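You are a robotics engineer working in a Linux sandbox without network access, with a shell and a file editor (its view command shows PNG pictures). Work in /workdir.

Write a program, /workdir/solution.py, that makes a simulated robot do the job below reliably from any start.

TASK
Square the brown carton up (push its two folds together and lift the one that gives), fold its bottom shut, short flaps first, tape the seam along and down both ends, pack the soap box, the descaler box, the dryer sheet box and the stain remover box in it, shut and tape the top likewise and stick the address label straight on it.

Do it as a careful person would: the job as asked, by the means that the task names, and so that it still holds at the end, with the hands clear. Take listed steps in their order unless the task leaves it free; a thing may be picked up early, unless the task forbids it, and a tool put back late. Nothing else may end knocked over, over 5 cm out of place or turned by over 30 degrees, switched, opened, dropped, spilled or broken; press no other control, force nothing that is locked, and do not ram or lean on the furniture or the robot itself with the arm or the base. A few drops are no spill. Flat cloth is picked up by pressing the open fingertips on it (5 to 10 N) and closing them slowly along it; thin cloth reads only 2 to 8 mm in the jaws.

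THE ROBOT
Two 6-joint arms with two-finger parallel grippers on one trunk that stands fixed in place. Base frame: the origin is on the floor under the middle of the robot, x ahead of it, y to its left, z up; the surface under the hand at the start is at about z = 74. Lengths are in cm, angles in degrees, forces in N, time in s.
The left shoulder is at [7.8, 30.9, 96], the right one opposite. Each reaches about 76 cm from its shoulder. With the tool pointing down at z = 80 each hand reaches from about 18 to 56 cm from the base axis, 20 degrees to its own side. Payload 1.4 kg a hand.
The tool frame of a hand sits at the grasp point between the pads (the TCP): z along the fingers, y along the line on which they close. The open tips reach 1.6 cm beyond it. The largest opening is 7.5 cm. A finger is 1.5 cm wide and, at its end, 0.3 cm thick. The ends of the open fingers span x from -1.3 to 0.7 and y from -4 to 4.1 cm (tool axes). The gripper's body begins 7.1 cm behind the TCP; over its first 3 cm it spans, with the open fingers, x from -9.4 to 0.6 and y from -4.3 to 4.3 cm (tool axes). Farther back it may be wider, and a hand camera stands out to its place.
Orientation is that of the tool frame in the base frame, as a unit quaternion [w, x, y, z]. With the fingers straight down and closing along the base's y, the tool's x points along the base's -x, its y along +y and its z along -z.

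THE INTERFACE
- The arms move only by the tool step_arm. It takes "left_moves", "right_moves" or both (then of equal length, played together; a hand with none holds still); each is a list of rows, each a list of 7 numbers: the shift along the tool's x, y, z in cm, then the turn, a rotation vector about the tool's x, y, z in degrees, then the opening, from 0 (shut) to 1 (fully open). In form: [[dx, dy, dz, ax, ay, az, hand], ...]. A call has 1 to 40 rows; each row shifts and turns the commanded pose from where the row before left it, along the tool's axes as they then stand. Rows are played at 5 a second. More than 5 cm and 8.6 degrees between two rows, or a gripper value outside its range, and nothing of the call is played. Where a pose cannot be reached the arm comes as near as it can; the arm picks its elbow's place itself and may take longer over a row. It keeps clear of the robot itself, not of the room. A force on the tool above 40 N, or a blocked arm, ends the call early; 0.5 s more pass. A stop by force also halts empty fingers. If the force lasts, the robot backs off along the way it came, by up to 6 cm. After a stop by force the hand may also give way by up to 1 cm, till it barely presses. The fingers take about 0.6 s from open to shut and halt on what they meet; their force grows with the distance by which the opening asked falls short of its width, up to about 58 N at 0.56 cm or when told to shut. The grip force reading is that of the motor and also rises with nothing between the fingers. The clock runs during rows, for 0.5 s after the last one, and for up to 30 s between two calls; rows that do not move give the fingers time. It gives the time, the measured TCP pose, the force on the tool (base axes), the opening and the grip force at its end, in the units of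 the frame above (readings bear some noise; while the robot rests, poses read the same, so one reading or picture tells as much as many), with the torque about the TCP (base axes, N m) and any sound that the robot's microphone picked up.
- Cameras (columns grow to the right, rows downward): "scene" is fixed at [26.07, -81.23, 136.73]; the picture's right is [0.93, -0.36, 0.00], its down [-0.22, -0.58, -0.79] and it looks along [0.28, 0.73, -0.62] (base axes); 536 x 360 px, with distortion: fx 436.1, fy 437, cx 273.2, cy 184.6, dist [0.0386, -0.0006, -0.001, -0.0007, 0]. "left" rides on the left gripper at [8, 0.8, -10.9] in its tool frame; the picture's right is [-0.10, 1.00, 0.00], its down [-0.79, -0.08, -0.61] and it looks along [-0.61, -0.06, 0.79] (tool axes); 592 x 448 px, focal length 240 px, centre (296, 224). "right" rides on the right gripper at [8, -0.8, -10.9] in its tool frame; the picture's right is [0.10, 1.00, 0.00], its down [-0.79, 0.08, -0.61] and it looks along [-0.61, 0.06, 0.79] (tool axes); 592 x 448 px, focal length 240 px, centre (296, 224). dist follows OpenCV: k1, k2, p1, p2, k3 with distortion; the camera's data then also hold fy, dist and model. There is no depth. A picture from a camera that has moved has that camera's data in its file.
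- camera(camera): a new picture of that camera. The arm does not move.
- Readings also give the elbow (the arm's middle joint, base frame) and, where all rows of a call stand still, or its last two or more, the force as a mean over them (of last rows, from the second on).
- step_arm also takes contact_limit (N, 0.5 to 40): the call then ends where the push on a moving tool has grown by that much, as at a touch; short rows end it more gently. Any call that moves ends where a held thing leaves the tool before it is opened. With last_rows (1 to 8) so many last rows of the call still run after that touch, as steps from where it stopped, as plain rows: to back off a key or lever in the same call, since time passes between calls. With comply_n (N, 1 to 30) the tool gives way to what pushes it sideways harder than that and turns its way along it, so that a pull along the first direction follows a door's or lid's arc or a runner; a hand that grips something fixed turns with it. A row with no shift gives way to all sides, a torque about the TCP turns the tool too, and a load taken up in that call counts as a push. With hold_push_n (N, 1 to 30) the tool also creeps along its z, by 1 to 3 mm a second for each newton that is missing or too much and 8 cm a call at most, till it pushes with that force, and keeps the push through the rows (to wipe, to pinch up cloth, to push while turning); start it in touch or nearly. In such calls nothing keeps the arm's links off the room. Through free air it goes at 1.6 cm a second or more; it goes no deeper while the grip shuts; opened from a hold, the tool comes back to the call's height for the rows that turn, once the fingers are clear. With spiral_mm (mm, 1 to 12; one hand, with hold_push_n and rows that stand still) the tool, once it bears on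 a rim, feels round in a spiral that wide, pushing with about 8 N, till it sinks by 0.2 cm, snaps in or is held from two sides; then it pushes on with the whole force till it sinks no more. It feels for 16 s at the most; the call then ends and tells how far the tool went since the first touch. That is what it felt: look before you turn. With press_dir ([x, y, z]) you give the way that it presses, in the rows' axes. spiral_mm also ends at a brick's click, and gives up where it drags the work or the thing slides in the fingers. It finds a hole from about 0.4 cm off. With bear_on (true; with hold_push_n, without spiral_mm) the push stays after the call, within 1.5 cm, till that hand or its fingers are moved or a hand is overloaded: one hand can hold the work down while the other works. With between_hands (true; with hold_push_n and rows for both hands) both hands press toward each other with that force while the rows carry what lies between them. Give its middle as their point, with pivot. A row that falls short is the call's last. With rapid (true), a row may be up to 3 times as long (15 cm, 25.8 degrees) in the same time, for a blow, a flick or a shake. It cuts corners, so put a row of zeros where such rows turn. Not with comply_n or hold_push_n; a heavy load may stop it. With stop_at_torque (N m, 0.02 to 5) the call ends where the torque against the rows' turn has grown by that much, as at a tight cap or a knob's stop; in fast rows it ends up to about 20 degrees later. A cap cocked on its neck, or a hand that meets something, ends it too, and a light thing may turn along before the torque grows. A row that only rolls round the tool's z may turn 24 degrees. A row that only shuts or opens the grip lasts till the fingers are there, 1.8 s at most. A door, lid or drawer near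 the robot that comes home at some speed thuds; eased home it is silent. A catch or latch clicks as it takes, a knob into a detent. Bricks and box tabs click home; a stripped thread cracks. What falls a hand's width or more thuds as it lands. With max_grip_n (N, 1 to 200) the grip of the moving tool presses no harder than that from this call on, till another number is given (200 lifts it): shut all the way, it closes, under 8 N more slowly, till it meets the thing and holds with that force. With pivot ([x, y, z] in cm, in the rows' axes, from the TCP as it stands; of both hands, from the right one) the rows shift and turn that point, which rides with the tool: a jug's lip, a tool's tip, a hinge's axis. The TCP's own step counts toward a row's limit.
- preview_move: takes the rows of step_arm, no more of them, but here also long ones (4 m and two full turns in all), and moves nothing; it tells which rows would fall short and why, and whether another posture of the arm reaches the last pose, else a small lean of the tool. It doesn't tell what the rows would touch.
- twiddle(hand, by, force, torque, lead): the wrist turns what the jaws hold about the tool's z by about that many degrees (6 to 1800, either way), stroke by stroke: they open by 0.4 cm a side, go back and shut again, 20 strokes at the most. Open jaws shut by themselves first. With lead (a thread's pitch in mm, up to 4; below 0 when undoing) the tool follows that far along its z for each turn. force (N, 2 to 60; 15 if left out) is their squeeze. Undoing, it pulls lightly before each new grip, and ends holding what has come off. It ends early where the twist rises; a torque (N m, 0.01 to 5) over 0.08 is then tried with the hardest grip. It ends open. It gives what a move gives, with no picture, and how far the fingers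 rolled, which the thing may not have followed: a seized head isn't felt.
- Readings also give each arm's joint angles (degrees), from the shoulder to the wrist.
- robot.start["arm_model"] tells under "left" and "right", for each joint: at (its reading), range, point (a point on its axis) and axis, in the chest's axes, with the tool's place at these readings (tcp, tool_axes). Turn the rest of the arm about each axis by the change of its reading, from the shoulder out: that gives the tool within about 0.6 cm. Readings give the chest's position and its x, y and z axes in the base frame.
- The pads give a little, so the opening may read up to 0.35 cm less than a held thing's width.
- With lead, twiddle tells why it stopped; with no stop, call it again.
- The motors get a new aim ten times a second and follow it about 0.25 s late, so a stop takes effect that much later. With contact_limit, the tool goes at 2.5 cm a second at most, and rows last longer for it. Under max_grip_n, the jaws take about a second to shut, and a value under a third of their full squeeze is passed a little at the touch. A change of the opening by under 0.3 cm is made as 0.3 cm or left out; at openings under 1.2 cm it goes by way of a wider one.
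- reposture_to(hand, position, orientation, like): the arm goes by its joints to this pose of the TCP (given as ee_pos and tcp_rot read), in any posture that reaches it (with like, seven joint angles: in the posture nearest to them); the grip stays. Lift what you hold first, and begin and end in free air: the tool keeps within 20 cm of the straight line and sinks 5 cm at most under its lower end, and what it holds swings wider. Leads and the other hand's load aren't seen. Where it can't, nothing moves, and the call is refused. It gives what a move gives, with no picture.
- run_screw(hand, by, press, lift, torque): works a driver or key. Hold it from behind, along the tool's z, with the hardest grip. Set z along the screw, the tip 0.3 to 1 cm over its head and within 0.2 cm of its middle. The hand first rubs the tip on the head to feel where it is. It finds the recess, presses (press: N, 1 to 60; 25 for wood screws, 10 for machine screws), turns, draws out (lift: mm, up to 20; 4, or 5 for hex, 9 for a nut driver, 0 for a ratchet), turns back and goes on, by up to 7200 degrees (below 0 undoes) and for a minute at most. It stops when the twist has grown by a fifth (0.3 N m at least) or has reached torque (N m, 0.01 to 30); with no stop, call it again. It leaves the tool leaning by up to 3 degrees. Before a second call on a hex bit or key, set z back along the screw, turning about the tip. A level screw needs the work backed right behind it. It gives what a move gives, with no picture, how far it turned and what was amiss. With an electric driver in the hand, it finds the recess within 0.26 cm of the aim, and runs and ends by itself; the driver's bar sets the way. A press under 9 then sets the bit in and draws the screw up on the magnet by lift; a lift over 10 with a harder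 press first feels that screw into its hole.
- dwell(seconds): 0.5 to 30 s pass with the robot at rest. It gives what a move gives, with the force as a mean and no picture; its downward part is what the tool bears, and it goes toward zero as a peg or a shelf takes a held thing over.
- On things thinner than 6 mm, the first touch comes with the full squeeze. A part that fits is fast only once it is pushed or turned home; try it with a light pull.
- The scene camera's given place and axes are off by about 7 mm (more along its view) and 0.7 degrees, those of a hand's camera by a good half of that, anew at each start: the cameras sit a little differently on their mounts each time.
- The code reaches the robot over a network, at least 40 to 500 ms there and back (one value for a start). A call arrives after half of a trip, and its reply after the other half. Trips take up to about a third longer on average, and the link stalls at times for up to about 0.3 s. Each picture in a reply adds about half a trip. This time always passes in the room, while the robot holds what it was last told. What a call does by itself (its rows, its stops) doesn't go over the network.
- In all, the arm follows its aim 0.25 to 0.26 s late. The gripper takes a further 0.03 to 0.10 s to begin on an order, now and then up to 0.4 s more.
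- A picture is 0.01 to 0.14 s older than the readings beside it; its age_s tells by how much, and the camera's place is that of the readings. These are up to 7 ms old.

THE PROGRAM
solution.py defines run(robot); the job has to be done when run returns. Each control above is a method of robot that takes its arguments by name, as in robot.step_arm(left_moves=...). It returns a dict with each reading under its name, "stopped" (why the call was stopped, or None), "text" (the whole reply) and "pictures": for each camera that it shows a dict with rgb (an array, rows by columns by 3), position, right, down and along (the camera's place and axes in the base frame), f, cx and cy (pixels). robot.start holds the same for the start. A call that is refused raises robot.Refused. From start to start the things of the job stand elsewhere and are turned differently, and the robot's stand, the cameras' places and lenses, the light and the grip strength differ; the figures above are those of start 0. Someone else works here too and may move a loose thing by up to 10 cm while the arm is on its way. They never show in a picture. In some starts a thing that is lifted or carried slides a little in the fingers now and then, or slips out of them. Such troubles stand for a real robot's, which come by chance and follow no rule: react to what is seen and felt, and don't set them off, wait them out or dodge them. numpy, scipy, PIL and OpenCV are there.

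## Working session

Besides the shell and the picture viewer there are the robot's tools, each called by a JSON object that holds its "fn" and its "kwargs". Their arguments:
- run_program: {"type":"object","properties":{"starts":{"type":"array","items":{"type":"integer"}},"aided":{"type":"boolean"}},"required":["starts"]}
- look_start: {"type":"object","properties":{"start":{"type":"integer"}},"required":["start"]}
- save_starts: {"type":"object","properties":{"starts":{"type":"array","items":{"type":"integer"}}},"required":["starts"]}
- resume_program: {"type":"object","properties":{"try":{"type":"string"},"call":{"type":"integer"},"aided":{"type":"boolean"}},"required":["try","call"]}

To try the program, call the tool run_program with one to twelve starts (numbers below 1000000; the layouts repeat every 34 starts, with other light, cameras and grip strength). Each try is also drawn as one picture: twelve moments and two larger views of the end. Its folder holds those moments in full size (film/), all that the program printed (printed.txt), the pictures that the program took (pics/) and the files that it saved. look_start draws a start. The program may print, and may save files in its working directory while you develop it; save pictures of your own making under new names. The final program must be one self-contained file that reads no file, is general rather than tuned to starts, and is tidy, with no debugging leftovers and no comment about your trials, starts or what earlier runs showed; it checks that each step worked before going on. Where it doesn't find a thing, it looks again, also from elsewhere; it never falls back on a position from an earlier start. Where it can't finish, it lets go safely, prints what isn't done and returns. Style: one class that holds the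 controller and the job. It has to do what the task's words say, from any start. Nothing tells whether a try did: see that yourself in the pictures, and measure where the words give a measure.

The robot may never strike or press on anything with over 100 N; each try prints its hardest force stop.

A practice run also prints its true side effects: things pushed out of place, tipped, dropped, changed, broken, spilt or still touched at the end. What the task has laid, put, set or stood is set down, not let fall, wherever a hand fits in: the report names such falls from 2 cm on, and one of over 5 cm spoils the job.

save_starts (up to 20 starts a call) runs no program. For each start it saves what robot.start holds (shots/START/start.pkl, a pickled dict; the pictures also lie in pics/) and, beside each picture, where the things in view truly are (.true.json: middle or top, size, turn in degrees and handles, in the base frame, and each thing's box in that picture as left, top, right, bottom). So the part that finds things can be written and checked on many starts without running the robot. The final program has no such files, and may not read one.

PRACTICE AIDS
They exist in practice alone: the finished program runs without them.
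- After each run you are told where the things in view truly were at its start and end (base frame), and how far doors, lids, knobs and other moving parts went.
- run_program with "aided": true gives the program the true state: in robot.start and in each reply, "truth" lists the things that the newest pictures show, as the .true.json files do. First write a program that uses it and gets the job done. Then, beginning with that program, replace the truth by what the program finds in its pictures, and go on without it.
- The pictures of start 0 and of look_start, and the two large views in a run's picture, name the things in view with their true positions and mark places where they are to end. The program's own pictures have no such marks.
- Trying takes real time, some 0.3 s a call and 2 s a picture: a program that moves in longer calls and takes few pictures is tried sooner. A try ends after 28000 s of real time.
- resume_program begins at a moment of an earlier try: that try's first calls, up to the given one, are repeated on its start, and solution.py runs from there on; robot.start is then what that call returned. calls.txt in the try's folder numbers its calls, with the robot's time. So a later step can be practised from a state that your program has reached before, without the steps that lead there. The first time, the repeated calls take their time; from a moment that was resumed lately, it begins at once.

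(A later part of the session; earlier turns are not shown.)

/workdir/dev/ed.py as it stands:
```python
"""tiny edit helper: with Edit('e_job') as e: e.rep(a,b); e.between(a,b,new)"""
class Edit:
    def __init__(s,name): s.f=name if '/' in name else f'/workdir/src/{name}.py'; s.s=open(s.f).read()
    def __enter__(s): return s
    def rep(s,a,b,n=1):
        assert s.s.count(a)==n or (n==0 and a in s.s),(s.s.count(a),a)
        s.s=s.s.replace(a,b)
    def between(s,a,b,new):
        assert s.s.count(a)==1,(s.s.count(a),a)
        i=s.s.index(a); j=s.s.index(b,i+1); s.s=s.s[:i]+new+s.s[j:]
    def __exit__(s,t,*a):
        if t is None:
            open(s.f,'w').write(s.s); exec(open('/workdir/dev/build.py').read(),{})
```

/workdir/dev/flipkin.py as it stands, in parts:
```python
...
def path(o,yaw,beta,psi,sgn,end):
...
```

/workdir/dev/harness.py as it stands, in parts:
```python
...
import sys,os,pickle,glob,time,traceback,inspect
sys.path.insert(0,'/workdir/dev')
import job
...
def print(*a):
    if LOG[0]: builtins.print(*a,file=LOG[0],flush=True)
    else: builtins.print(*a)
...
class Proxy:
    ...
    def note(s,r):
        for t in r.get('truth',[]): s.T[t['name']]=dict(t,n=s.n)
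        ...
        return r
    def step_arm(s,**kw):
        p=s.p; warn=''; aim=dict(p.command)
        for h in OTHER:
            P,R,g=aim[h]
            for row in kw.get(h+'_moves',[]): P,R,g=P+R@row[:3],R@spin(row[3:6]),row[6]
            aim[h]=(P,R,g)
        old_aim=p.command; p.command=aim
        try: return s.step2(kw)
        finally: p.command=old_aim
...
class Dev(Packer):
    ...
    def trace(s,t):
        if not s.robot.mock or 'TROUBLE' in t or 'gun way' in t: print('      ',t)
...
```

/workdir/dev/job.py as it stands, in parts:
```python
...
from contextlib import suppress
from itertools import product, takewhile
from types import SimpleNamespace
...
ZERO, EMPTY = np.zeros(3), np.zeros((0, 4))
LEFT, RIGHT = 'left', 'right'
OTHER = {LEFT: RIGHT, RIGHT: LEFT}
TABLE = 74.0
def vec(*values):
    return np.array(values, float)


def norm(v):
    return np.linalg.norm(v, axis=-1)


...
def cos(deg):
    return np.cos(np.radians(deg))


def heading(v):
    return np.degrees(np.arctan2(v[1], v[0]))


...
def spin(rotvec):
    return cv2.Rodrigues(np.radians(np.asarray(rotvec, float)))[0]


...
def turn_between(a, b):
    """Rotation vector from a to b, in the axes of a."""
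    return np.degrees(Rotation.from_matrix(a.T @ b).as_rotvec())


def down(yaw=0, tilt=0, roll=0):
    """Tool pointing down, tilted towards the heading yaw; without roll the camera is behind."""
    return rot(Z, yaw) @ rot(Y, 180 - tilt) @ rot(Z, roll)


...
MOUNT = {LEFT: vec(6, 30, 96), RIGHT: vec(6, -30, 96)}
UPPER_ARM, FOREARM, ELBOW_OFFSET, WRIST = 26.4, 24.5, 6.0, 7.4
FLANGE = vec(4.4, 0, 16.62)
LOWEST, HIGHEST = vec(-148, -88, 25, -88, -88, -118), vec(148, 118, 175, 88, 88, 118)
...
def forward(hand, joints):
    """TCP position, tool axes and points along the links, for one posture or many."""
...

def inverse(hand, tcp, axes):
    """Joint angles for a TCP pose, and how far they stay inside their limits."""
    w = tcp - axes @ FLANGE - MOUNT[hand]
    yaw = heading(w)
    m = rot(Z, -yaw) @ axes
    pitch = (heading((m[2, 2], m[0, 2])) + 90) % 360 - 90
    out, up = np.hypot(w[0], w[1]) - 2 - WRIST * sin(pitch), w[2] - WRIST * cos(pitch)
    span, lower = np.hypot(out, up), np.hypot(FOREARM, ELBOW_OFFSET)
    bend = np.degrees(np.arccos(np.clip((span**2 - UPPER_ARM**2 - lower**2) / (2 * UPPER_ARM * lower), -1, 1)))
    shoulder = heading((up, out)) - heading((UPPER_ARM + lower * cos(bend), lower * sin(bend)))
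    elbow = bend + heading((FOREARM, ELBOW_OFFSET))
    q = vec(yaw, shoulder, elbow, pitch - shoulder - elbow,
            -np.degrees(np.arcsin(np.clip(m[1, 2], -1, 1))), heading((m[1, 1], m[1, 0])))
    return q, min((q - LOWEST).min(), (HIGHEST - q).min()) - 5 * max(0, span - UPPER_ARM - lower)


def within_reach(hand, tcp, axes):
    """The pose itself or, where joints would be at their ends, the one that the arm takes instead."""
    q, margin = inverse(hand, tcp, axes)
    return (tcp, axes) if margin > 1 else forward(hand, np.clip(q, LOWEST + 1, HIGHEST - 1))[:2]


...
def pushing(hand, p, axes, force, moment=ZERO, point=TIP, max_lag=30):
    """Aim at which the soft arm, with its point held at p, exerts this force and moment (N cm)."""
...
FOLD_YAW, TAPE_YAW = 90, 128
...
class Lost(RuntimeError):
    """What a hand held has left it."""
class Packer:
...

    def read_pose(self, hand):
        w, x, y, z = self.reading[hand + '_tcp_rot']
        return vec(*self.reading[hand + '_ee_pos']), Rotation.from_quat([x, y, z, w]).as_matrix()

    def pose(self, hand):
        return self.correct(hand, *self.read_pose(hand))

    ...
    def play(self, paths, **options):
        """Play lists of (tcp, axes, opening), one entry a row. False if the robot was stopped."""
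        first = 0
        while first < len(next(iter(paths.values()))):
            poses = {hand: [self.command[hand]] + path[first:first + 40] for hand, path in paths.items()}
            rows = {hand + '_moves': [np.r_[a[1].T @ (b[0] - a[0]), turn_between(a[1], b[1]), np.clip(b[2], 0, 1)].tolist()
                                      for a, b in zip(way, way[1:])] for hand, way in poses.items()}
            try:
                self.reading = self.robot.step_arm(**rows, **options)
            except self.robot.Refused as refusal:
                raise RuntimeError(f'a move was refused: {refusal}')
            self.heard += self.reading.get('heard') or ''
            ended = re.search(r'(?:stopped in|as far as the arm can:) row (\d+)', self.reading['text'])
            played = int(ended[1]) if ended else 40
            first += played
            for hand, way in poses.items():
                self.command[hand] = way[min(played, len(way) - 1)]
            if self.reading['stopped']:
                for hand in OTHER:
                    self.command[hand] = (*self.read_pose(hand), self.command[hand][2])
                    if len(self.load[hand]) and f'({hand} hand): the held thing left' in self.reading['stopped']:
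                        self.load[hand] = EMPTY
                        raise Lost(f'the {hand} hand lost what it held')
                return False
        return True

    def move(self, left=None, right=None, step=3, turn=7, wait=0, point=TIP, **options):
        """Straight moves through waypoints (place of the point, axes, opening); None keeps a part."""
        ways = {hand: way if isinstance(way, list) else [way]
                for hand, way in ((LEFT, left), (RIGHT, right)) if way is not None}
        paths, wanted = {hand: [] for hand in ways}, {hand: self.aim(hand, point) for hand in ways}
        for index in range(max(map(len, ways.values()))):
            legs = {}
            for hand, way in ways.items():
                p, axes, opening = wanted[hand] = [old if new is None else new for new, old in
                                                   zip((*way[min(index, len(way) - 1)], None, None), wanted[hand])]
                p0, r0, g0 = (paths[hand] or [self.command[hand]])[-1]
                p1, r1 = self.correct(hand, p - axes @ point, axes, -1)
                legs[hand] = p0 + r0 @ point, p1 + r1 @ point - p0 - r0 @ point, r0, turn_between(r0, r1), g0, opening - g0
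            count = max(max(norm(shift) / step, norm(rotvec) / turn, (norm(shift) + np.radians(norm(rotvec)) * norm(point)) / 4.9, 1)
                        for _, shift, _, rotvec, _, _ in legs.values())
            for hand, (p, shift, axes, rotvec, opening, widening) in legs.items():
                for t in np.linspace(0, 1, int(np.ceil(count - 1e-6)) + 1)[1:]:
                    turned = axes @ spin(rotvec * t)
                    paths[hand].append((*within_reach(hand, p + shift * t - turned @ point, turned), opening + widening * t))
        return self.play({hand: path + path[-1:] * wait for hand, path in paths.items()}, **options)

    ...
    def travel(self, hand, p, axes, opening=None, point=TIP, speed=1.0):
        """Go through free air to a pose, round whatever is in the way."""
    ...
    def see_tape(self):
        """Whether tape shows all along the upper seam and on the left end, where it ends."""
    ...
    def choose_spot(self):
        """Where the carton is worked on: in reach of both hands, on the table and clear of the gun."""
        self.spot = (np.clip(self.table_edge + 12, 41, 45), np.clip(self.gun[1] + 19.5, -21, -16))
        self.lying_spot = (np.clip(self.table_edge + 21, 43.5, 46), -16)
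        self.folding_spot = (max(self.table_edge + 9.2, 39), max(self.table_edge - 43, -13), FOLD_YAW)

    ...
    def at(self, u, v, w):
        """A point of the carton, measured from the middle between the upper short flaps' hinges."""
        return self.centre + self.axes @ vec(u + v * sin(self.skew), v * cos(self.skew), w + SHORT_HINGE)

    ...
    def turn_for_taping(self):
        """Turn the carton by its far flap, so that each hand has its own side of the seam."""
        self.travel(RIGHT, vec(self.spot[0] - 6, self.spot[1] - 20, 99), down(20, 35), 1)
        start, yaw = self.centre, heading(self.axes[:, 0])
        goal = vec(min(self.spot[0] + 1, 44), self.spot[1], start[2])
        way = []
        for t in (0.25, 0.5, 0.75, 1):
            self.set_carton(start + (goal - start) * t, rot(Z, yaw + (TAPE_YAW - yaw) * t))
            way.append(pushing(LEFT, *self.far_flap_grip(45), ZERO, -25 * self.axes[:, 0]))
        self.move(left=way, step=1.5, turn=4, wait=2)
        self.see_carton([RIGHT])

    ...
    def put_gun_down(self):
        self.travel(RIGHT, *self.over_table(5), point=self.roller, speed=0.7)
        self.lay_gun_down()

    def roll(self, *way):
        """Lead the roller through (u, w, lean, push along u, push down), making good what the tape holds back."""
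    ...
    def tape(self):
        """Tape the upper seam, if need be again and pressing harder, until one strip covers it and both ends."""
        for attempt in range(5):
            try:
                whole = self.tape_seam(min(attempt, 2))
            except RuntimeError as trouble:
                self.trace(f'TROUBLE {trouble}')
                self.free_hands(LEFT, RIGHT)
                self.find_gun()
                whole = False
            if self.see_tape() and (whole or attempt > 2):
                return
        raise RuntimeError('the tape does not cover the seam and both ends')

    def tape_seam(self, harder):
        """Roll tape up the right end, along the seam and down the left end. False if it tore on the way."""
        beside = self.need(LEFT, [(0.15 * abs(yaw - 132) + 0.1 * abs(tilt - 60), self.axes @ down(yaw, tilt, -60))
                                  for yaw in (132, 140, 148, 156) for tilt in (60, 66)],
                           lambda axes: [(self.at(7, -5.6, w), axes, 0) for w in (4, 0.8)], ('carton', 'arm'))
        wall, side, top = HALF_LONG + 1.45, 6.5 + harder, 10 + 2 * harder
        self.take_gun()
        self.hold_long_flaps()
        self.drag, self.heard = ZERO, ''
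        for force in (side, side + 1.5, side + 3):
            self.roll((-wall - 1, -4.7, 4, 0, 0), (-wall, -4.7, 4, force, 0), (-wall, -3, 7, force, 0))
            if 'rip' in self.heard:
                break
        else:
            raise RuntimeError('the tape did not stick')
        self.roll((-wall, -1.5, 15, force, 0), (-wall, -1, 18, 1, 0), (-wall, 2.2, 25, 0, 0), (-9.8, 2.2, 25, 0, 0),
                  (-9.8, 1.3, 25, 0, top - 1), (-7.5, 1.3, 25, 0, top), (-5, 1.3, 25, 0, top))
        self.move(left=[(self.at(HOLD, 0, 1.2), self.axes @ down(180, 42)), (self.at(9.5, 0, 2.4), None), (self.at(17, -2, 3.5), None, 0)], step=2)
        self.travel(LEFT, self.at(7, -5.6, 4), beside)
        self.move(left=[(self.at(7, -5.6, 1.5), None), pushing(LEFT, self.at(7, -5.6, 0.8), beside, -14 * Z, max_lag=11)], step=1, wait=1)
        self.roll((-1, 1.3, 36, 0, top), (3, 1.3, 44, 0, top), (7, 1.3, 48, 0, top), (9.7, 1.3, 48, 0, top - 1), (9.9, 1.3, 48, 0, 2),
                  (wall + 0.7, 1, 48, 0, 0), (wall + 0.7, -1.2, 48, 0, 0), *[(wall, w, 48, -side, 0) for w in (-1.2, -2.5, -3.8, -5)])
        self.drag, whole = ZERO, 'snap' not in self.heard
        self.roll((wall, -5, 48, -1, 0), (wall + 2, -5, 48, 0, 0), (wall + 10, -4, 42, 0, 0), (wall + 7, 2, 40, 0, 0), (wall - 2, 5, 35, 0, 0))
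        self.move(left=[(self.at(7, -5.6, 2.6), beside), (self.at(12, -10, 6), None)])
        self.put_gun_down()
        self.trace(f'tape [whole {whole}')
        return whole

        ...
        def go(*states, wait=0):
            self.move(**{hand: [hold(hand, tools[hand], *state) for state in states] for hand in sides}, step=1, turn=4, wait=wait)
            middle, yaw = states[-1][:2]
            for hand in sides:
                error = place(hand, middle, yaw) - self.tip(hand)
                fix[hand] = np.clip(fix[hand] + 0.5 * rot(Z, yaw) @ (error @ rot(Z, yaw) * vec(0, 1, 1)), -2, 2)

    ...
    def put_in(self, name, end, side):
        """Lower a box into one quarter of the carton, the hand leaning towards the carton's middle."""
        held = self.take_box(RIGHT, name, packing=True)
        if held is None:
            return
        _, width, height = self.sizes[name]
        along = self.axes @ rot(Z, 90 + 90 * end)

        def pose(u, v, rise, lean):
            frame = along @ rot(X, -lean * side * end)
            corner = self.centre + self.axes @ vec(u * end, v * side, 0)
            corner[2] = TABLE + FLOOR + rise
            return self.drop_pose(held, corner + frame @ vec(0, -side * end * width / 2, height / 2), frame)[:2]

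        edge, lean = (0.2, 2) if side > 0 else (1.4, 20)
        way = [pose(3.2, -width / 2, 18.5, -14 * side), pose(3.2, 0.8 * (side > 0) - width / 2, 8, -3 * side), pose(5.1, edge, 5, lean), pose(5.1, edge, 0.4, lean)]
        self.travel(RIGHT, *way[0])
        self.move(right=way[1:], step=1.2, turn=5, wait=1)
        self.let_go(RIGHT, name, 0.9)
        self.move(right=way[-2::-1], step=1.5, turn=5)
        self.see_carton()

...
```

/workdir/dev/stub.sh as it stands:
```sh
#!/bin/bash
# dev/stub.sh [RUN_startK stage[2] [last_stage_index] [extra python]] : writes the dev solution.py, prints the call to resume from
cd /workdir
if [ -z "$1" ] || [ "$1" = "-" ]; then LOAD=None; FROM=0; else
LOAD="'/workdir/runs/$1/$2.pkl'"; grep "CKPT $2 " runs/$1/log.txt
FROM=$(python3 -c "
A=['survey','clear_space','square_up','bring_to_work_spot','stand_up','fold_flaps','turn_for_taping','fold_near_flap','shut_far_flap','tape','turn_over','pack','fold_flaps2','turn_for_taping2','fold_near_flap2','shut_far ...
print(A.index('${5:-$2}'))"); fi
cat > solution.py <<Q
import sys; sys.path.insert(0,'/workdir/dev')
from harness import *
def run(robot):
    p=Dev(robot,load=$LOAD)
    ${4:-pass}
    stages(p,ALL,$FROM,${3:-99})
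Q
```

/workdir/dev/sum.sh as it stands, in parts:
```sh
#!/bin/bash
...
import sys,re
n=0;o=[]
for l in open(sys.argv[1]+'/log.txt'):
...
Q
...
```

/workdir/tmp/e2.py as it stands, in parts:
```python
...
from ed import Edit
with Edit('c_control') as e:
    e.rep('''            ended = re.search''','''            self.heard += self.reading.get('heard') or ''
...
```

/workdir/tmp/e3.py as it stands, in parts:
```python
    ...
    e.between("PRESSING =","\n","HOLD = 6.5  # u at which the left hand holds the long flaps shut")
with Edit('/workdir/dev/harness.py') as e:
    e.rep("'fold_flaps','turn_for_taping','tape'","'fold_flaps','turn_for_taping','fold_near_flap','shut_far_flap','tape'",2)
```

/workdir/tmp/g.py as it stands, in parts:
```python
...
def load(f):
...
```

```bash
cd /workdir && cat > tmp/e1.py <<'EOF'
import sys; sys.path.insert(0,'/workdir/dev')
from ed import Edit
with Edit('a_base') as e:
    e.rep("from itertools import product, takewhile","from itertools import accumulate, product, takewhile")
    e.rep('''def inverse(hand, tcp, axes):
    """Joint angles for a TCP pose, and how far they stay inside their limits."""''','''def inverse(hand, tcp, axes, farthest=np.inf):
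    """Joint angles for a TCP pose, and how far they stay inside their limits."""''')
    e.rep("span, lower = np.hypot(out, up), np.hypot(FOREARM, ELBOW_OFFSET)","span, lower = min(np.hypot(out, up), farthest), np.hypot(FOREARM, ELBOW_OFFSET)")
    e.rep('''    q, margin = inverse(hand, tcp, axes)
    return (tcp, axes) if margin > 1 else forward(hand, np.clip(q, LOWEST + 1, HIGHEST - 1))[:2]
''','''    return forward(hand, np.clip(inverse(hand, tcp, axes, STRETCH)[0], LOWEST + 1, HIGHEST - 1))[:2]


def one_row(start, goal):
    """As much of the way between two poses (tcp, axes, opening) as one row may go."""
    shift, turn = goal[0] - start[0], turn_between(start[1], goal[1])
    part = 1 / max(1, norm(shift) / 4.98, norm(turn) / 8.58)
    return start[0] + part * shift, start[1] @ spin(part * turn), goal[2]
''')
    e.rep("UPPER_ARM, FOREARM, ELBOW_OFFSET, WRIST = 26.4, 24.5, 6.0, 7.4","UPPER_ARM, FOREARM, ELBOW_OFFSET, WRIST, STRETCH = 26.4, 24.5, 6.0, 7.4, 51.3")
with Edit('c_control') as e:
    e.rep('''    def read_pose(self, hand):
        w, x, y, z = self.reading[hand + '_tcp_rot']
        return vec(*self.reading[hand + '_ee_pos']), Rotation.from_quat([x, y, z, w]).as_matrix()''','''    def read_pose(self, hand, reading=None):
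        reading = reading or self.reading
        w, x, y, z = reading[hand + '_tcp_rot']
        return vec(*reading[hand + '_ee_pos']), Rotation.from_quat([x, y, z, w]).as_matrix()''')
    e.rep("poses = {hand: [self.command[hand]] + path[first:first + 40] for hand, path in paths.items()}",
          "poses = {hand: list(accumulate(path[first:first + 40], one_row, initial=self.command[hand])) for hand, path in paths.items()}")
    e.rep('''            try:
                self.reading = self.robot.step_arm(''','''            try:
                before, self.reading = self.reading, self.robot.step_arm(''')
    e.between("            if self.reading['stopped']:\n","    def move(self",'''            if stop := self.reading['stopped']:
                self.renew_aims({hand: self.reading if hand in paths else before for hand in OTHER}, [hand for hand in OTHER if hand not in paths])
                for hand in OTHER:
                    if len(self.load[hand]) and f'({hand} hand): the held thing left' in stop:
                        self.load[hand] = EMPTY
                        raise Lost(f'the {hand} hand lost what it held')
                return False
        return True

    def renew_aims(self, readings, still):
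        """A stop has set both aims to where the hands stood. Fix them there; a hand that held still then bears on as before."""
        aims = {hand: self.aim(hand) for hand in still}
        for hand, reading in readings.items():
            self.command[hand] = (*self.read_pose(hand, reading), self.command[hand][2])
            with suppress(self.robot.Refused):
                self.reading = self.robot.reposture_to(hand=hand, position=reading[hand + '_ee_pos'], orientation=reading[hand + '_tcp_rot'],
                                                       like=reading[hand + '_joint angles'])
        for hand, aim in aims.items():
            if norm(aim[0] - self.aim(hand)[0]) > 1.2:
                self.move(**{hand: aim}, step=1)

''')
with Edit('e_job') as e:
    e.rep('''        way = [pose(3.2, -width / 2, 18.5, -14 * side), pose(3.2, 0.8 * (side > 0) - width / 2, 8, -3 * side), pose(5.1, edge, 5, lean), pose(5.1, edge, 0.4, lean)]
        self.travel(RIGHT, *way[0])
        self.move(right=way[1:], step=1.2, turn=5, wait=1)
''','''        way = [pose(3.2, -width / 2, 18.5, -14 * side), pose(3.2, 0.8 * (side > 0) - width / 2, 8, -3 * side), pose(5.1, edge, 5, lean)]
        self.travel(RIGHT, *way[0])
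        self.move(right=way[1:] + [pose(5.1, edge, 1, lean), pushing(RIGHT, *pose(5.1, edge, 0, lean), -3 * Z)], step=1.2, turn=5, wait=1)
''')
    e.rep("self.move(right=way[-2::-1], step=1.5, turn=5)","self.move(right=way[::-1], step=1.5, turn=5)")
    e.rep('''        self.roll((-wall, -1.5, 15, force, 0), (-wall, -1, 18, 1, 0), (-wall, 2.2, 25, 0, 0), (-9.8, 2.2, 25, 0, 0),
                  (-9.8, 1.3, 25, 0, top - 1), (-7.5, 1.3, 25, 0, top), (-5, 1.3, 25, 0, top))''','''        self.roll((-wall, -1.5, 15, force, 0), (-wall, -1, 18, 1, 0), (-wall, 2.2, 25, 0, 0), (-9.8, 2.2, 25, 0, 0),
                  (-9.8, 1.3, 25, 0, top - 1), (-7.5, 1.3, 25, 0, top), (-5, 1.3, 25, 0, top), (-5, 1.3, 25, 0, 6))''')
    e.rep("beside, -14 * Z, max_lag=11)], step=1, wait=1)","beside, -11 * Z, max_lag=11)], step=1, wait=1)")
    e.between("        self.roll((-1, 1.3, 36, 0, top)","        self.put_gun_down()\n        self.trace(f'tape [whole",'''        self.roll((-5, 1.3, 25, 0, top), (-1, 1.3, 36, 0, top), (3, 1.3, 44, 0, top), (7, 1.3, 48, 0, top), (9.7, 1.3, 48, 0, top - 1), (9.9, 1.3, 48, 0, 2),
                  (wall + 0.7, 1, 50, 0, 0), (wall + 0.7, -1.2, 53, 0, 0), *[(wall, w, 53, -side, 0) for w in (-1.2, -2.5, -3.8)])
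        whole = 'snap' not in self.heard
        self.roll((wall, -5, 53, -side, 0))
        self.drag = ZERO
        self.roll((wall, -5, 53, -1, 0), (wall + 2, -5, 50, 0, 0), (wall + 10, -4, 42, 0, 0), (wall + 7, 2, 40, 0, 0), (wall - 2, 5, 35, 0, 0))
        self.move(left=[(self.at(7, -5.6, 0.8), beside), (self.at(7, -5.6, 2.6), None)], step=1, wait=1)
        self.move(left=(self.at(12, -10, 6), None))
''')
    e.rep('''        for force in (side, side + 1.5, side + 3):''','''        for force in (side, side + 2):''')
    e.rep('''            if self.see_tape() and (whole or attempt > 2):
                return
''','''            if self.see_tape() and (whole or attempt > 2):
                return
            if norm(self.centre[:2] - self.taping_spot) > 3.5 or abs(heading(self.axes[:, 0]) - TAPE_YAW) > 10:
                self.shift(self.taping_spot, TAPE_YAW, self.centre[2] - TABLE - 1)
''')
    e.rep("        goal = vec(min(self.spot[0] + 1, 44), self.spot[1], start[2])","        goal = vec(*self.taping_spot, start[2])")
    e.rep("        self.lying_spot =","        self.taping_spot = (min(self.spot[0] + 1, 44), self.spot[1])\n        self.lying_spot =")
s=open('/workdir/dev/harness.py').read()
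s=s.replace('''    def step_arm(s,**kw):
        p=s.p; warn=''; aim''','''    def reposture_to(s,**kw):
        r=s.r.reposture_to(**kw); s.n+=1; s.note(r); print(f"#{s.n} reposture {kw['hand']} moved {norm(vec(*r[kw['hand']+'_ee_pos'])-kw['position']):.1f} dt {r['t']-s.p.reading['t']:.1f}",r['stopped'] or '')
        return r
    def step_arm(s,**kw):
        p=s.p; warn=''; aim''')
open('/workdir/dev/harness.py','w').write(s)
EOF
export OMP_NUM_THREADS=1 OPENBLAS_NUM_THREADS=1; python tmp/e1.py && python - <<'EOF'
import sys; sys.path.insert(0,'/workdir/dev')
from job import *
print(np.sqrt(UPPER_ARM**2+FOREARM**2+36+2*UPPER_ARM*np.hypot(FOREARM,6)*cos(26.2-heading((FOREARM,6)))))
for x in (40,60,70,80):
    p,R=vec(x,-30,80),down(0,40); a=within_reach(RIGHT,p,R); print(a[0],norm(turn_between(R,a[1])),inverse(RIGHT,*a))
EOF
dev/stub.sh -; cat dev/mock.py; time python dev/mock.py 3 9 | cut -c1-200
```

```text
51.32029307374555
[ 40. -30.  80.] 0.0 (array([  0.        ,  11.79101407, 146.78014547, -18.57115953,
        -0.        ,   0.        ]), np.float64(28.21985453444225))
[ 60. -30.  80.] 0.0 (array([ 0.        , 44.84462069, 91.24578304,  3.90959627, -0.        ,
        0.        ]), np.float64(66.24578303517697))
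[ 70. -30.  80.] 0.0 (array([ 0.        , 70.86073225, 40.70854874, 28.43071901, -0.        ,
        0.        ]), np.float64(15.70854874215675))
[ 71.17503149 -30.          79.23006752] 0.0 (array([ 0.        , 78.73657687, 26.60928934, 34.6541338 , -0.        ,
        0.        ]), np.float64(1.6092893378800035))
import sys,importlib.util,time,os; sys.path.insert(0,'/workdir/dev'); os.chdir('/workdir/tmp')
from harness import Mock
sp=importlib.util.spec_from_file_location('sol','/workdir/solution.py'); m=importlib.util.module_from_spec(sp); sp.loader.exec_module(m)
for a in sys.argv[1:]:
    t=time.time(); r=Mock(int(a)); print('START',a); m.run(r); print('calls',r.p.robot.n,'rows',r.rows,'cpu %.0f'%(time.time()-t))
START 3
   edge 25 spot [ 41.  -19.7] gun [ 51.9 -39.2  12.6] flat [42.4 -9.  74.5] 90
       gun way 2:[ 48.4 -42.7  72.6] 4:[ 34.4 -46.2 192.6] 0:[ 34.4 -49.7 212.6]
       gun way 4:[ 34.4 -46.2 192.6] 0:[ 34.4 -49.7 212.6]
       gun way 0:[ 34.4 -49.7 212.6]
       gun way 0:[ 34.4 -49.7 212.6]
       gun way 4:[ 48.4 -42.7  72.6] 2:[ 51.9 -39.2  12.6]
       gun way 2:[ 51.9 -39.2  12.6]
calls 445 rows 3640 cpu 31
START 9
   edge 35 spot [ 45.  -20.1] gun [ 66.6 -39.6  23.7] flat [ 48.7 -18.9  74.5] 112
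       gun way 3:[ 59.6 -43.1  43.7] 0:[ 56.1 -39.6  63.7]
       gun way 0:[ 56.1 -39.6  63.7]
       gun way 0:[ 56.1 -39.6  63.7]
       gun way 2:[ 59.6 -39.6  43.7] 1:[ 66.6 -39.6  23.7]
       gun way 1:[ 66.6 -39.6  23.7]
calls 450 rows 3703 cpu 45
real	1m15.964s
user	1m9.502s
sys	0m5.748s
```

{"fn": "run_program", "kwargs": {"starts": [9,10,11,12,13,14], "aided": true}}

```text
start 9: the program ran to its end; ended at 1372 s after 609 calls; force stops 0; side effects: none; picture: runs/081_start9/film.png
truly, at the start (base frame, cm): soap box middle [47.8, 6.8, 75.6], turned 13.0 degrees; brown carton inside top [41.8, -13.7, 81.8], turned -68.0 degrees; descaler box middle [43.4, 22.3, 76.1], turned 71.0 degrees; dryer sheet box middle [51.6, 28.0, 75.8], turned 92.0 degrees; stain remover box middle [64.0, 2.1, 75.8], turned 178.0 degrees; address label middle [70.2, 17.1, 81.5], turned -79.0 degrees; brown carton left bottom flap middle [36.9, -12.5, 74.8], turned to 0.0 degrees (shut 90.0, open 0.0); brown carton front bottom flap middle [37.7, -15.4, 74.2], turned to 0.0 degrees (shut 90.0, open 0.0); brown carton left wall middle [44.7, -9.2, 74.8], turned to 2.0 degrees (shut 90.0, open 0.0); pump housing middle [47.5, 46.0, 77.2], turned -90.0 degrees; brown carton back bottom flap middle [43.4, -29.3, 75.1], turned to 0.0 degrees (shut 90.0, open 0.0); brown carton left top flap middle [52.6, -6.0, 74.8], turned to 0.0 degrees (shut 90.0, open 0.0); brown carton front top flap middle [54.1, -8.6, 74.2], turned to 0.0 degrees (shut 90.0, open 0.0); brown carton back wall middle [51.6, -25.9, 75.1], turned to 178.0 degrees (shut 90.0, open 0.0); scrap tray middle [59.4, 47.0, 75.2], turned -90.0 degrees; brown carton back top flap middle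 [59.8, -22.5, 75.1], turned to 0.0 degrees (shut 90.0, open 0.0)
truly, at the end (base frame, cm): brown carton middle [50.6, -12.1, 79.2], turned -44.0 degrees; address label middle [43.8, -19.8, 84.5], turned -134.0 degrees; pump housing middle [47.5, 46.0, 77.2], turned -90.0 degrees; pump gasket middle [54.9, 66.0, 81.3], turned -90.0 degrees; brown carton back wall middle [39.9, -23.1, 79.2], turned to 90.0 degrees (shut 90.0, open 0.0); brown carton back top flap middle [42.5, -20.4, 84.3], turned to 90.2 degrees (shut 90.0, open 0.0); scrap tray middle [59.4, 47.0, 75.2], turned -90.0 degrees; brown carton right top flap middle [50.2, -22.4, 83.9], turned to 89.9 degrees (shut 90.0, open 0.0)
truly, parts that move: brown carton left bottom flap turns from 90 (shut) to 0 (open) degrees: 0 at the start, -0.2 to 123.4 on the way, 89.7 at the end; brown carton front bottom flap turns from 90 (shut) to 0 (open) degrees: 0 at the start, 0 to 90.3 on the way, 90 at the end; brown carton left wall turns from 90 (shut) to 0 (open) degrees: 2 at the start, 2 to 135 on the way, 90 at the end; brown carton back bottom flap turns from 90 (shut) to 0 (open) degrees: 0 at the start, -1.9 to 90.3 on the way, 90 at the end; brown carton left top flap turns from 90 (shut) to 0 (open) degrees: 0 at the start, 0 to 130 on the way, 89.9 at the end; brown carton front top flap turns from 90 (shut) to 0 (open) degrees: 0 at the start, -3.7 to 90.3 on the way, 90.2 at the end; brown carton back wall turns from 90 (shut) to 0 (open) degrees: 178 at the start, 45 to 178 on the way, 90 at the end; brown carton back top flap turns from 90 (shut) to 0 (open) degrees: 0 at the start, -3.1 to 90.3 on the way, 90.2 at the end

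start 10: the program ran to its end; ended at 301 s after 186 calls; force stops 0; side effects: parcel back bottom is still touched; picture: runs/081_start10/film.png
truly, at the start (base frame, cm): brown carton middle [40.7, -22.4, 74.2], turned -101.0 degrees; soap box middle [34.7, 1.4, 75.6], turned 140.0 degrees; brown carton inside top [36.3, -21.6, 81.8], turned -101.0 degrees; descaler box middle [33.5, 14.9, 76.1], turned -163.0 degrees; dryer sheet box middle [46.4, 1.5, 75.8], turned 32.0 degrees; stain remover box middle [61.4, -7.3, 75.8], turned 109.0 degrees; address label middle [59.2, 6.2, 81.5], turned -86.0 degrees; brown carton left bottom flap middle [32.9, -17.9, 74.8], turned to 0.0 degrees (shut 90.0, open 0.0); pump housing middle [37.5, 36.0, 77.2], turned -90.0 degrees; brown carton front bottom flap middle [31.9, -20.8, 74.2], turned to 0.0 degrees (shut 90.0, open 0.0); brown carton left wall middle [41.2, -19.4, 74.8], turned to 2.0 degrees (shut 90.0, open 0.0); pump gasket middle [44.9, 56.0, 81.3], turned -90.0 degrees; brown carton left top flap middle [49.6, -21.0, 74.8], turned to 0.0 degrees (shut 90.0, open 0.0); brown carton back bottom flap middle [29.2, -35.5, 75.1], turned to 0.0 degrees (shut 90.0, open 0.0); brown carton front top flap middle [49.4, -24.0, 74.2], turned to 0.0 degrees (shut 90.0, open 0.0); brown carton back wall middle [37.9, -37.1, 75.1], turned to 178.0 degrees (shut 90.0, open 0.0)
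truly, at the end (base frame, cm): brown carton middle [28.8, -12.5, 86.8], turned -90.0 degrees; descaler box middle [33.5, 14.9, 76.1], turned -163.0 degrees; stain remover box middle [57.8, 21.3, 75.8], turned 142.0 degrees; address label middle [59.2, 6.2, 81.5], turned -86.0 degrees; brown carton right bottom flap middle [36.4, -23.3, 95.4], turned to 1.3 degrees (shut 90.0, open 0.0); brown carton left bottom flap middle [36.4, -5.9, 91.7], turned to 85.1 degrees (shut 90.0, open 0.0); brown carton back bottom flap middle [43.9, -13.1, 95.7], turned to 4.0 degrees (shut 90.0, open 0.0); brown carton left wall middle [36.6, -2.2, 86.6], turned to 87.4 degrees (shut 90.0, open 0.0); brown carton back wall middle [44.2, -13.2, 86.8], turned to 92.6 degrees (shut 90.0, open 0.0); brown carton right wall middle [36.4, -23.5, 86.9], turned to 87.4 degrees (shut 90.0, open 0.0); brown carton front bottom flap middle [28.8, -12.3, 95.7], turned to 0.1 degrees (shut 90.0, open 0.0); brown carton left top flap middle [36.6, -2.4, 78.1], turned to 1.1 degrees (shut 90.0, open 0.0); brown carton right top flap middle [36.4, -23.7, 78.4], turned to -0.0 degrees (shut 90.0, open 0.0); brown carton front top flap middle [28.9, -12.6, 77.9], turned to 1.4 degrees (shut 90.0, open 0.0); label feeder middle [61.8, 6.4, 77.7], turned -86.0 degrees; red tape gun middle [44.6, -61.0, 76.9], turned 4.0 degrees
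truly, parts that move: brown carton left bottom flap turns from 90 (shut) to 0 (open) degrees: 0 at the start, -0.3 to 135.4 on the way, 85.1 at the end; brown carton front bottom flap turns from 90 (shut) to 0 (open) degrees: 0 at the start, 0 to 0.7 on the way, 0.1 at the end; brown carton left wall turns from 90 (shut) to 0 (open) degrees: 2 at the start, 2 to 135 on the way, 87.4 at the end; brown carton left top flap turns from 90 (shut) to 0 (open) degrees: 0 at the start, 0 to 1.1 on the way, 1.1 at the end; brown carton back bottom flap turns from 90 (shut) to 0 (open) degrees: 0 at the start, -3.3 to 5.1 on the way, 4 at the end; brown carton front top flap turns from 90 (shut) to 0 (open) degrees: 0 at the start, 0 to 2.4 on the way, 1.4 at the end; brown carton back wall turns from 90 (shut) to 0 (open) degrees: 178 at the start, 45 to 178 on the way, 92.6 at the end; brown carton right bottom flap turns from 90 (shut) to 0 (open) degrees: -0 at the start, -0 to 2.4 on the way, 1.3 at the end
FAILED fold_flaps the right flap stuck

start 11: the program ran to its end; ended at 529 s after 257 calls; force stops 0; side effects: none; picture: runs/081_start11/film.png
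truly, at the start (base frame, cm): brown carton middle [43.3, -18.5, 74.2], turned -85.0 degrees; soap box middle [41.1, 2.0, 75.6], turned 99.0 degrees; brown carton inside top [38.9, -18.9, 81.8], turned -85.0 degrees; descaler box middle [47.1, 18.9, 76.1], turned 130.0 degrees; dryer sheet box middle [49.2, 6.7, 75.8], turned -94.0 degrees; stain remover box middle [61.0, -5.5, 75.8], turned 92.0 degrees; address label middle [67.4, 11.2, 81.5], turned -120.0 degrees; brown carton left bottom flap middle [34.6, -16.2, 74.8], turned to 0.0 degrees (shut 90.0, open 0.0); brown carton front bottom flap middle [34.5, -19.3, 74.2], turned to 0.0 degrees (shut 90.0, open 0.0); brown carton left wall middle [43.0, -15.5, 74.8], turned to 2.0 degrees (shut 90.0, open 0.0); pump housing middle [42.5, 41.0, 77.2], turned -90.0 degrees; brown carton left top flap middle [51.5, -14.7, 74.8], turned to 0.0 degrees (shut 90.0, open 0.0); brown carton front top flap middle [52.2, -17.6, 74.2], turned to 0.0 degrees (shut 90.0, open 0.0); brown carton back bottom flap middle [35.9, -34.2, 75.1], turned to 0.0 degrees (shut 90.0, open 0.0); brown carton back wall middle [44.7, -33.4, 75.1], turned to 178.0 degrees (shut 90.0, open 0.0); brown carton back top flap middle [53.6, -32.6, 75.1], turned to 0.0 degrees (shut 90.0, open 0.0)
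truly, at the end (base frame, cm): brown carton middle [39.3, -25.6, 86.6], turned -42.0 degrees; soap box middle [39.1, 7.3, 75.6], turned 180.0 degrees; brown carton inside top [44.5, -19.9, 91.1], turned -42.0 degrees; descaler box middle [47.1, 18.9, 76.1], turned 130.0 degrees; dryer sheet box middle [49.2, 6.7, 75.8], turned -94.0 degrees; stain remover box middle [55.9, 22.0, 75.8], turned 148.0 degrees; address label middle [67.4, 11.2, 81.5], turned -120.0 degrees; brown carton front bottom flap middle [41.9, -22.8, 91.7], turned to 90.2 degrees (shut 90.0, open 0.0); brown carton left bottom flap middle [39.4, -15.4, 91.3], turned to 90.0 degrees (shut 90.0, open 0.0); brown carton back bottom flap middle [47.2, -17.2, 91.7], turned to 90.3 degrees (shut 90.0, open 0.0); brown carton left wall middle [36.6, -12.8, 86.6], turned to 89.2 degrees (shut 90.0, open 0.0); brown carton back wall middle [49.8, -14.4, 86.6], turned to 90.8 degrees (shut 90.0, open 0.0); brown carton front top flap middle [39.3, -25.6, 77.8], turned to 0.5 degrees (shut 90.0, open 0.0); brown carton left top flap middle [36.7, -12.8, 78.2], turned to 1.0 degrees (shut 90.0, open 0.0); brown carton back top flap middle [49.8, -14.3, 77.8], turned to -0.8 degrees (shut 90.0, open 0.0); pump housing middle [42.5, 41.0, 77.2], turned -90.0 degrees
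truly, parts that move: brown carton left bottom flap turns from 90 (shut) to 0 (open) degrees: 0 at the start, -0.1 to 124.7 on the way, 90 at the end; brown carton front bottom flap turns from 90 (shut) to 0 (open) degrees: 0 at the start, -0.5 to 90.3 on the way, 90.2 at the end; brown carton left wall turns from 90 (shut) to 0 (open) degrees: 2 at the start, 2 to 135 on the way, 89.2 at the end; brown carton left top flap turns from 90 (shut) to 0 (open) degrees: 0 at the start, 0 to 1.4 on the way, 1 at the end; brown carton front top flap turns from 90 (shut) to 0 (open) degrees: 0 at the start, -0.2 to 5 on the way, 0.5 at the end; brown carton back bottom flap turns from 90 (shut) to 0 (open) degrees: 0 at the start, -2.3 to 90.3 on the way, 90.3 at the end; brown carton back wall turns from 90 (shut) to 0 (open) degrees: 178 at the start, 45 to 178 on the way, 90.8 at the end; brown carton back top flap turns from 90 (shut) to 0 (open) degrees: 0 at the start, -3.4 to 1.9 on the way, -0.8 at the end
FAILED tape the tape gun was not found

start 12: the program ran to its end; ended at 1347 s after 593 calls; force stops 0; side effects: none; picture: runs/081_start12/film.png
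truly, at the start (base frame, cm): brown carton middle [52.4, -21.5, 74.2], turned -90.0 degrees; soap box middle [44.9, -3.5, 75.6], turned -2.0 degrees; brown carton inside top [47.9, -21.5, 81.8], turned -90.0 degrees; descaler box middle [48.1, 14.3, 76.1], turned 3.0 degrees; dryer sheet box middle [54.8, 2.3, 75.8], turned -74.0 degrees; stain remover box middle [72.5, -8.1, 75.8], turned -169.0 degrees; address label middle [66.9, 5.5, 81.5], turned -90.0 degrees; brown carton front bottom flap middle [43.5, -21.5, 74.2], turned to 0.0 degrees (shut 90.0, open 0.0); brown carton left bottom flap middle [43.9, -18.5, 74.8], turned to 0.0 degrees (shut 90.0, open 0.0); brown carton back bottom flap middle [43.5, -36.5, 75.1], turned to 0.0 degrees (shut 90.0, open 0.0); pump housing middle [47.5, 36.0, 77.2], turned -90.0 degrees; brown carton left wall middle [52.4, -18.5, 74.8], turned to 2.0 degrees (shut 90.0, open 0.0); brown carton back wall middle [52.4, -36.5, 75.1], turned to 178.0 degrees (shut 90.0, open 0.0); pump gasket middle [54.9, 56.0, 81.3], turned -90.0 degrees; brown carton left top flap middle [60.9, -18.5, 74.8], turned to 0.0 degrees (shut 90.0, open 0.0); brown carton front top flap middle [61.3, -21.5, 74.2], turned to 0.0 degrees (shut 90.0, open 0.0)
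truly, at the end (base frame, cm): brown carton middle [50.6, -14.6, 79.2], turned -49.0 degrees; address label middle [42.8, -21.3, 84.5], turned -140.0 degrees; brown carton back wall middle [38.8, -24.5, 79.2], turned to 89.0 degrees (shut 90.0, open 0.0); brown carton back top flap middle [41.7, -22.0, 84.3], turned to 90.2 degrees (shut 90.0, open 0.0)
truly, parts that move: brown carton front bottom flap turns from 90 (shut) to 0 (open) degrees: 0 at the start, 0 to 90.3 on the way, 90 at the end; brown carton left bottom flap turns from 90 (shut) to 0 (open) degrees: 0 at the start, 0 to 124.7 on the way, 89.9 at the end; brown carton back bottom flap turns from 90 (shut) to 0 (open) degrees: 0 at the start, -2.4 to 90.3 on the way, 90 at the end; brown carton left wall turns from 90 (shut) to 0 (open) degrees: 2 at the start, 2 to 135 on the way, 91 at the end; brown carton back wall turns from 90 (shut) to 0 (open) degrees: 178 at the start, 45 to 178 on the way, 89 at the end; brown carton left top flap turns from 90 (shut) to 0 (open) degrees: 0 at the start, -0.5 to 124.4 on the way, 89.9 at the end; brown carton front top flap turns from 90 (shut) to 0 (open) degrees: 0 at the start, -1.8 to 90.3 on the way, 90.2 at the end; brown carton back top flap turns from 90 (shut) to 0 (open) degrees: 0 at the start, -2.6 to 90.3 on the way, 90.2 at the end

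start 13: the program ran to its end; ended at 1361 s after 673 calls; force stops 1, the hardest at 40 N; side effects: none; picture: runs/081_start13/film.png
truly, at the start (base frame, cm): brown carton middle [47.4, -6.5, 74.2], turned -90.0 degrees; soap box middle [39.9, 11.5, 75.6], turned -2.0 degrees; brown carton inside top [42.9, -6.5, 81.8], turned -90.0 degrees; descaler box middle [54.6, 8.6, 76.1], turned -160.0 degrees; dryer sheet box middle [53.4, 19.6, 75.8], turned -100.0 degrees; stain remover box middle [67.2, -9.9, 75.8], turned 179.0 degrees; address label middle [61.9, 20.5, 81.5], turned -90.0 degrees; brown carton back bottom flap middle [38.5, -21.5, 75.1], turned to 0.0 degrees (shut 90.0, open 0.0); pump housing middle [42.5, 51.0, 77.2], turned -90.0 degrees; brown carton back wall middle [47.4, -21.5, 75.1], turned to 178.0 degrees (shut 90.0, open 0.0); brown carton front bottom flap middle [38.5, -6.5, 74.2], turned to 0.0 degrees (shut 90.0, open 0.0); brown carton left bottom flap middle [38.9, -3.5, 74.8], turned to 0.0 degrees (shut 90.0, open 0.0); brown carton left wall middle [47.4, -3.5, 74.8], turned to 2.0 degrees (shut 90.0, open 0.0); pump gasket middle [49.9, 71.0, 81.3], turned -90.0 degrees; brown carton back top flap middle [56.3, -21.5, 75.1], turned to 0.0 degrees (shut 90.0, open 0.0); scrap tray middle [54.4, 52.0, 75.2], turned -90.0 degrees
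truly, at the end (base frame, cm): brown carton middle [49.6, -13.8, 79.2], turned -46.0 degrees; brown carton left top flap middle [39.4, -14.3, 83.9], turned to 90.0 degrees (shut 90.0, open 0.0); brown carton back top flap middle [41.5, -22.0, 84.3], turned to 90.2 degrees (shut 90.0, open 0.0); brown carton front top flap middle [46.9, -16.4, 84.3], turned to 90.3 degrees (shut 90.0, open 0.0); brown carton left wall middle [36.7, -11.6, 79.2], turned to 89.0 degrees (shut 90.0, open 0.0); brown carton back wall middle [38.8, -24.7, 79.2], turned to 91.0 degrees (shut 90.0, open 0.0); pump housing middle [42.5, 51.0, 77.2], turned -90.0 degrees; red tape gun middle [47.2, -44.9, 76.9], turned -130.0 degrees; label feeder middle [64.5, 20.5, 77.7], turned -90.0 degrees
truly, parts that move: brown carton back bottom flap turns from 90 (shut) to 0 (open) degrees: 0 at the start, -2 to 90.3 on the way, 90.1 at the end; brown carton back wall turns from 90 (shut) to 0 (open) degrees: 178 at the start, 45 to 178 on the way, 91 at the end; brown carton front bottom flap turns from 90 (shut) to 0 (open) degrees: 0 at the start, 0 to 90.3 on the way, 90.1 at the end; brown carton left bottom flap turns from 90 (shut) to 0 (open) degrees: 0 at the start, 0 to 126.3 on the way, 89.8 at the end; brown carton left wall turns from 90 (shut) to 0 (open) degrees: 2 at the start, 2 to 135 on the way, 89 at the end; brown carton back top flap turns from 90 (shut) to 0 (open) degrees: 0 at the start, -4.1 to 90.3 on the way, 90.2 at the end; brown carton left top flap turns from 90 (shut) to 0 (open) degrees: 0 at the start, -1.4 to 130.1 on the way, 90 at the end; brown carton front top flap turns from 90 (shut) to 0 (open) degrees: 0 at the start, -3.5 to 90.3 on the way, 90.3 at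 the end
FAILED take_label the left arm has no clear way to [ 74. -16.  83.]

start 14: the program ran to its end; ended at 562 s after 302 calls; force stops 1, the hardest at 40 N; side effects: parcel soap is still touched; picture: runs/081_start14/film.png
truly, at the start (base frame, cm): brown carton middle [47.0, -15.1, 74.2], turned -74.0 degrees; soap box middle [44.5, 4.3, 75.6], turned 6.0 degrees; brown carton inside top [42.7, -16.3, 81.8], turned -74.0 degrees; descaler box middle [48.9, 23.3, 76.1], turned 90.0 degrees; dryer sheet box middle [45.1, 12.7, 75.8], turned -161.0 degrees; stain remover box middle [67.8, -8.4, 75.8], turned -22.0 degrees; address label middle [58.6, 21.6, 81.5], turned -76.0 degrees; brown carton left bottom flap middle [38.0, -14.5, 74.8], turned to 0.0 degrees (shut 90.0, open 0.0); brown carton front bottom flap middle [38.5, -17.5, 74.2], turned to 0.0 degrees (shut 90.0, open 0.0); pump housing middle [42.5, 46.0, 77.2], turned -90.0 degrees; brown carton back bottom flap middle [42.5, -32.0, 75.1], turned to 0.0 degrees (shut 90.0, open 0.0); brown carton left wall middle [46.2, -12.2, 74.8], turned to 2.0 degrees (shut 90.0, open 0.0); brown carton back wall middle [51.0, -29.6, 75.1], turned to 178.0 degrees (shut 90.0, open 0.0); brown carton left top flap middle [54.4, -10.0, 74.8], turned to 0.0 degrees (shut 90.0, open 0.0); brown carton front top flap middle [55.6, -12.8, 74.2], turned to 0.0 degrees (shut 90.0, open 0.0); brown carton back top flap middle [59.6, -27.2, 75.1], turned to 0.0 degrees (shut 90.0, open 0.0)
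truly, at the end (base frame, cm): brown carton middle [47.3, -21.6, 79.2], turned -97.0 degrees; soap box middle [42.1, 0.2, 75.6], turned -29.0 degrees; descaler box middle [48.9, 23.3, 76.1], turned 90.0 degrees; dryer sheet box middle [45.1, 12.7, 75.8], turned -161.0 degrees; stain remover box middle [67.8, -8.4, 75.8], turned -22.0 degrees; address label middle [58.6, 21.6, 81.5], turned -76.0 degrees; brown carton left wall middle [40.8, -10.3, 79.2], turned to 88.1 degrees (shut 90.0, open 0.0); brown carton left top flap middle [40.8, -10.4, 87.7], turned to 1.0 degrees (shut 90.0, open 0.0); brown carton back wall middle [32.0, -20.3, 79.2], turned to 91.9 degrees (shut 90.0, open 0.0); brown carton front top flap middle [47.2, -21.6, 88.1], turned to 0.5 degrees (shut 90.0, open 0.0); brown carton back top flap middle [32.0, -20.3, 88.1], turned to 0.3 degrees (shut 90.0, open 0.0); red tape gun middle [38.2, -48.4, 76.9], turned -145.0 degrees; label feeder middle [61.1, 22.3, 77.7], turned -76.0 degrees; brown carton right top flap middle [38.4, -31.6, 87.7], turned to 0.0 degrees (shut 90.0, open 0.0); brown carton right wall middle [38.4, -31.6, 79.2], turned to 88.1 degrees (shut 90.0, open 0.0); carton leaflet middle [83.8, -19.0, 87.3], turned -90.0 degrees
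truly, parts that move: brown carton left bottom flap turns from 90 (shut) to 0 (open) degrees: 0 at the start, -0.1 to 126.9 on the way, 89.9 at the end; brown carton front bottom flap turns from 90 (shut) to 0 (open) degrees: 0 at the start, 0 to 90.3 on the way, 90.2 at the end; brown carton back bottom flap turns from 90 (shut) to 0 (open) degrees: 0 at the start, -1.8 to 90.3 on the way, 90.2 at the end; brown carton left wall turns from 90 (shut) to 0 (open) degrees: 2 at the start, 2 to 135 on the way, 88.1 at the end; brown carton back wall turns from 90 (shut) to 0 (open) degrees: 178 at the start, 45 to 178 on the way, 91.9 at the end; brown carton left top flap turns from 90 (shut) to 0 (open) degrees: 0 at the start, 0 to 1.3 on the way, 1 at the end; brown carton front top flap turns from 90 (shut) to 0 (open) degrees: 0 at the start, -0.6 to 3.5 on the way, 0.5 at the end; brown carton back top flap turns from 90 (shut) to 0 (open) degrees: 0 at the start, -2.2 to 2 on the way, 0.3 at the end
FAILED pack the left hand lost what it held
```

```bash
cd /workdir && dev/sum.sh 081
```

```text
--- 081_start10
survey@0 clear_space@7 square_up@52 bring_to_work_spot@68 stand_up@81 fold_flaps@96 
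  #186 FAILED fold_flaps the right flap stuck

--- 081_start11
survey@0 clear_space@7 square_up@36 bring_to_work_spot@52 stand_up@65 fold_flaps@79 turn_for_taping@141 fold_near_flap@144 shut_far_flap@157 tape@167 
  #232 travel:610/put_gun_down:1493/tape_seam:1 STOP  row 33 (right hand)': 'the held thing l
  #234 TROUBLE the right hand lost what it held
  #254 FAILED tape the tape gun was not found

--- 081_start12
survey@0 clear_space@7 square_up@39 bring_to_work_spot@55 stand_up@68 fold_flaps@82 turn_for_taping@145 fold_near_flap@148 shut_far_flap@162 tape@172 
  #250 tape [whole True
  #252 tape [1. 1.] bare [0. 0.]
 turn_over@252 
  #284 lies 0 0 q0.86 [0.8 0. ]
 pack@284 fold_flaps@414 turn_for_taping@467 fold_near_flap@470 shut_far_flap@483 tape@493 
  #546 tape [whole True
  #548 tape [1. 1.] bare [0. 0.]
 take_label@548 stick_label@558 return_gun@569
--- 081_start13
survey@0 clear_space@7 
  #19 take_box:1685/move_box:1707/fetch:1778/c STOP  row 5 (left hand)': 'the held thing left the tool; the commanded pose
 square_up@59 bring_to_work_spot@75 stand_up@88 fold_flaps@102 turn_for_taping@164 fold_near_flap@167 shut_far_flap@182 tape@192 
  #254 tape [whole True
  #256 tape [1. 1.] bare [0. 0.]
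 turn_over@256 
  #280 go:1589/carry:1609/turn_over:1631 STOP  row 4 (left h
  #290 lies 0 0 q0.60 [0. 0.]
  #290 lies 0 90 q0.51 [0. 0.]
  #290 lies -90 0 q0.79 [1. 1.]
  #308 lies 0 0 q0.84 [1. 0.]
 pack@308 fold_flaps@523 turn_for_taping@577 fold_near_flap@580 shut_far_flap@593 tape@603 
  #655 tape [whole True
  #657 tape [1. 1.] bare [0. 0.]
 take_label@657 
  #670 FAILED take_label the left arm has no clear way to [ 74. -16. 83.]

--- 081_start14
survey@0 clear_space@7 square_up@23 
  #30 open_tube:1018/square_up:977 STOP  row 9 (left h
 bring_to_work_spot@60 stand_up@73 fold_flaps@87 turn_for_taping@149 fold_near_flap@152 shut_far_flap@165 tape@175 
  #252 tape [whole True
  #254 tape [1. 1.] bare [0. 0.]
 turn_over@254 
  #286 lies 0 0 q0.85 [0.6 0. ]
 pack@286 
  #300 reach:515/move_box:1721/fetch:1778/pack: STOP  row 6 (left hand)': 'the held thing left the tool; the commanded pose
  #302 FAILED pack the left hand lost what it held

--- 081_start9
survey@0 clear_space@7 square_up@24 bring_to_work_spot@72 stand_up@85 fold_flaps@99 turn_for_taping@163 fold_near_flap@166 shut_far_flap@179 tape@189 
  #253 tape [whole True
  #255 tape [1. 1.] bare [0. 0.]
 turn_over@255 
  #287 lies 0 0 q0.83 [1. 0.6]
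 pack@287 fold_flaps@427 turn_for_taping@481 fold_near_flap@484 shut_far_flap@497 tape@507 
  #562 tape [whole True
  #564 tape [1. 1.] bare [0. 0.]
 take_label@564 stick_label@574 return_gun@585
```

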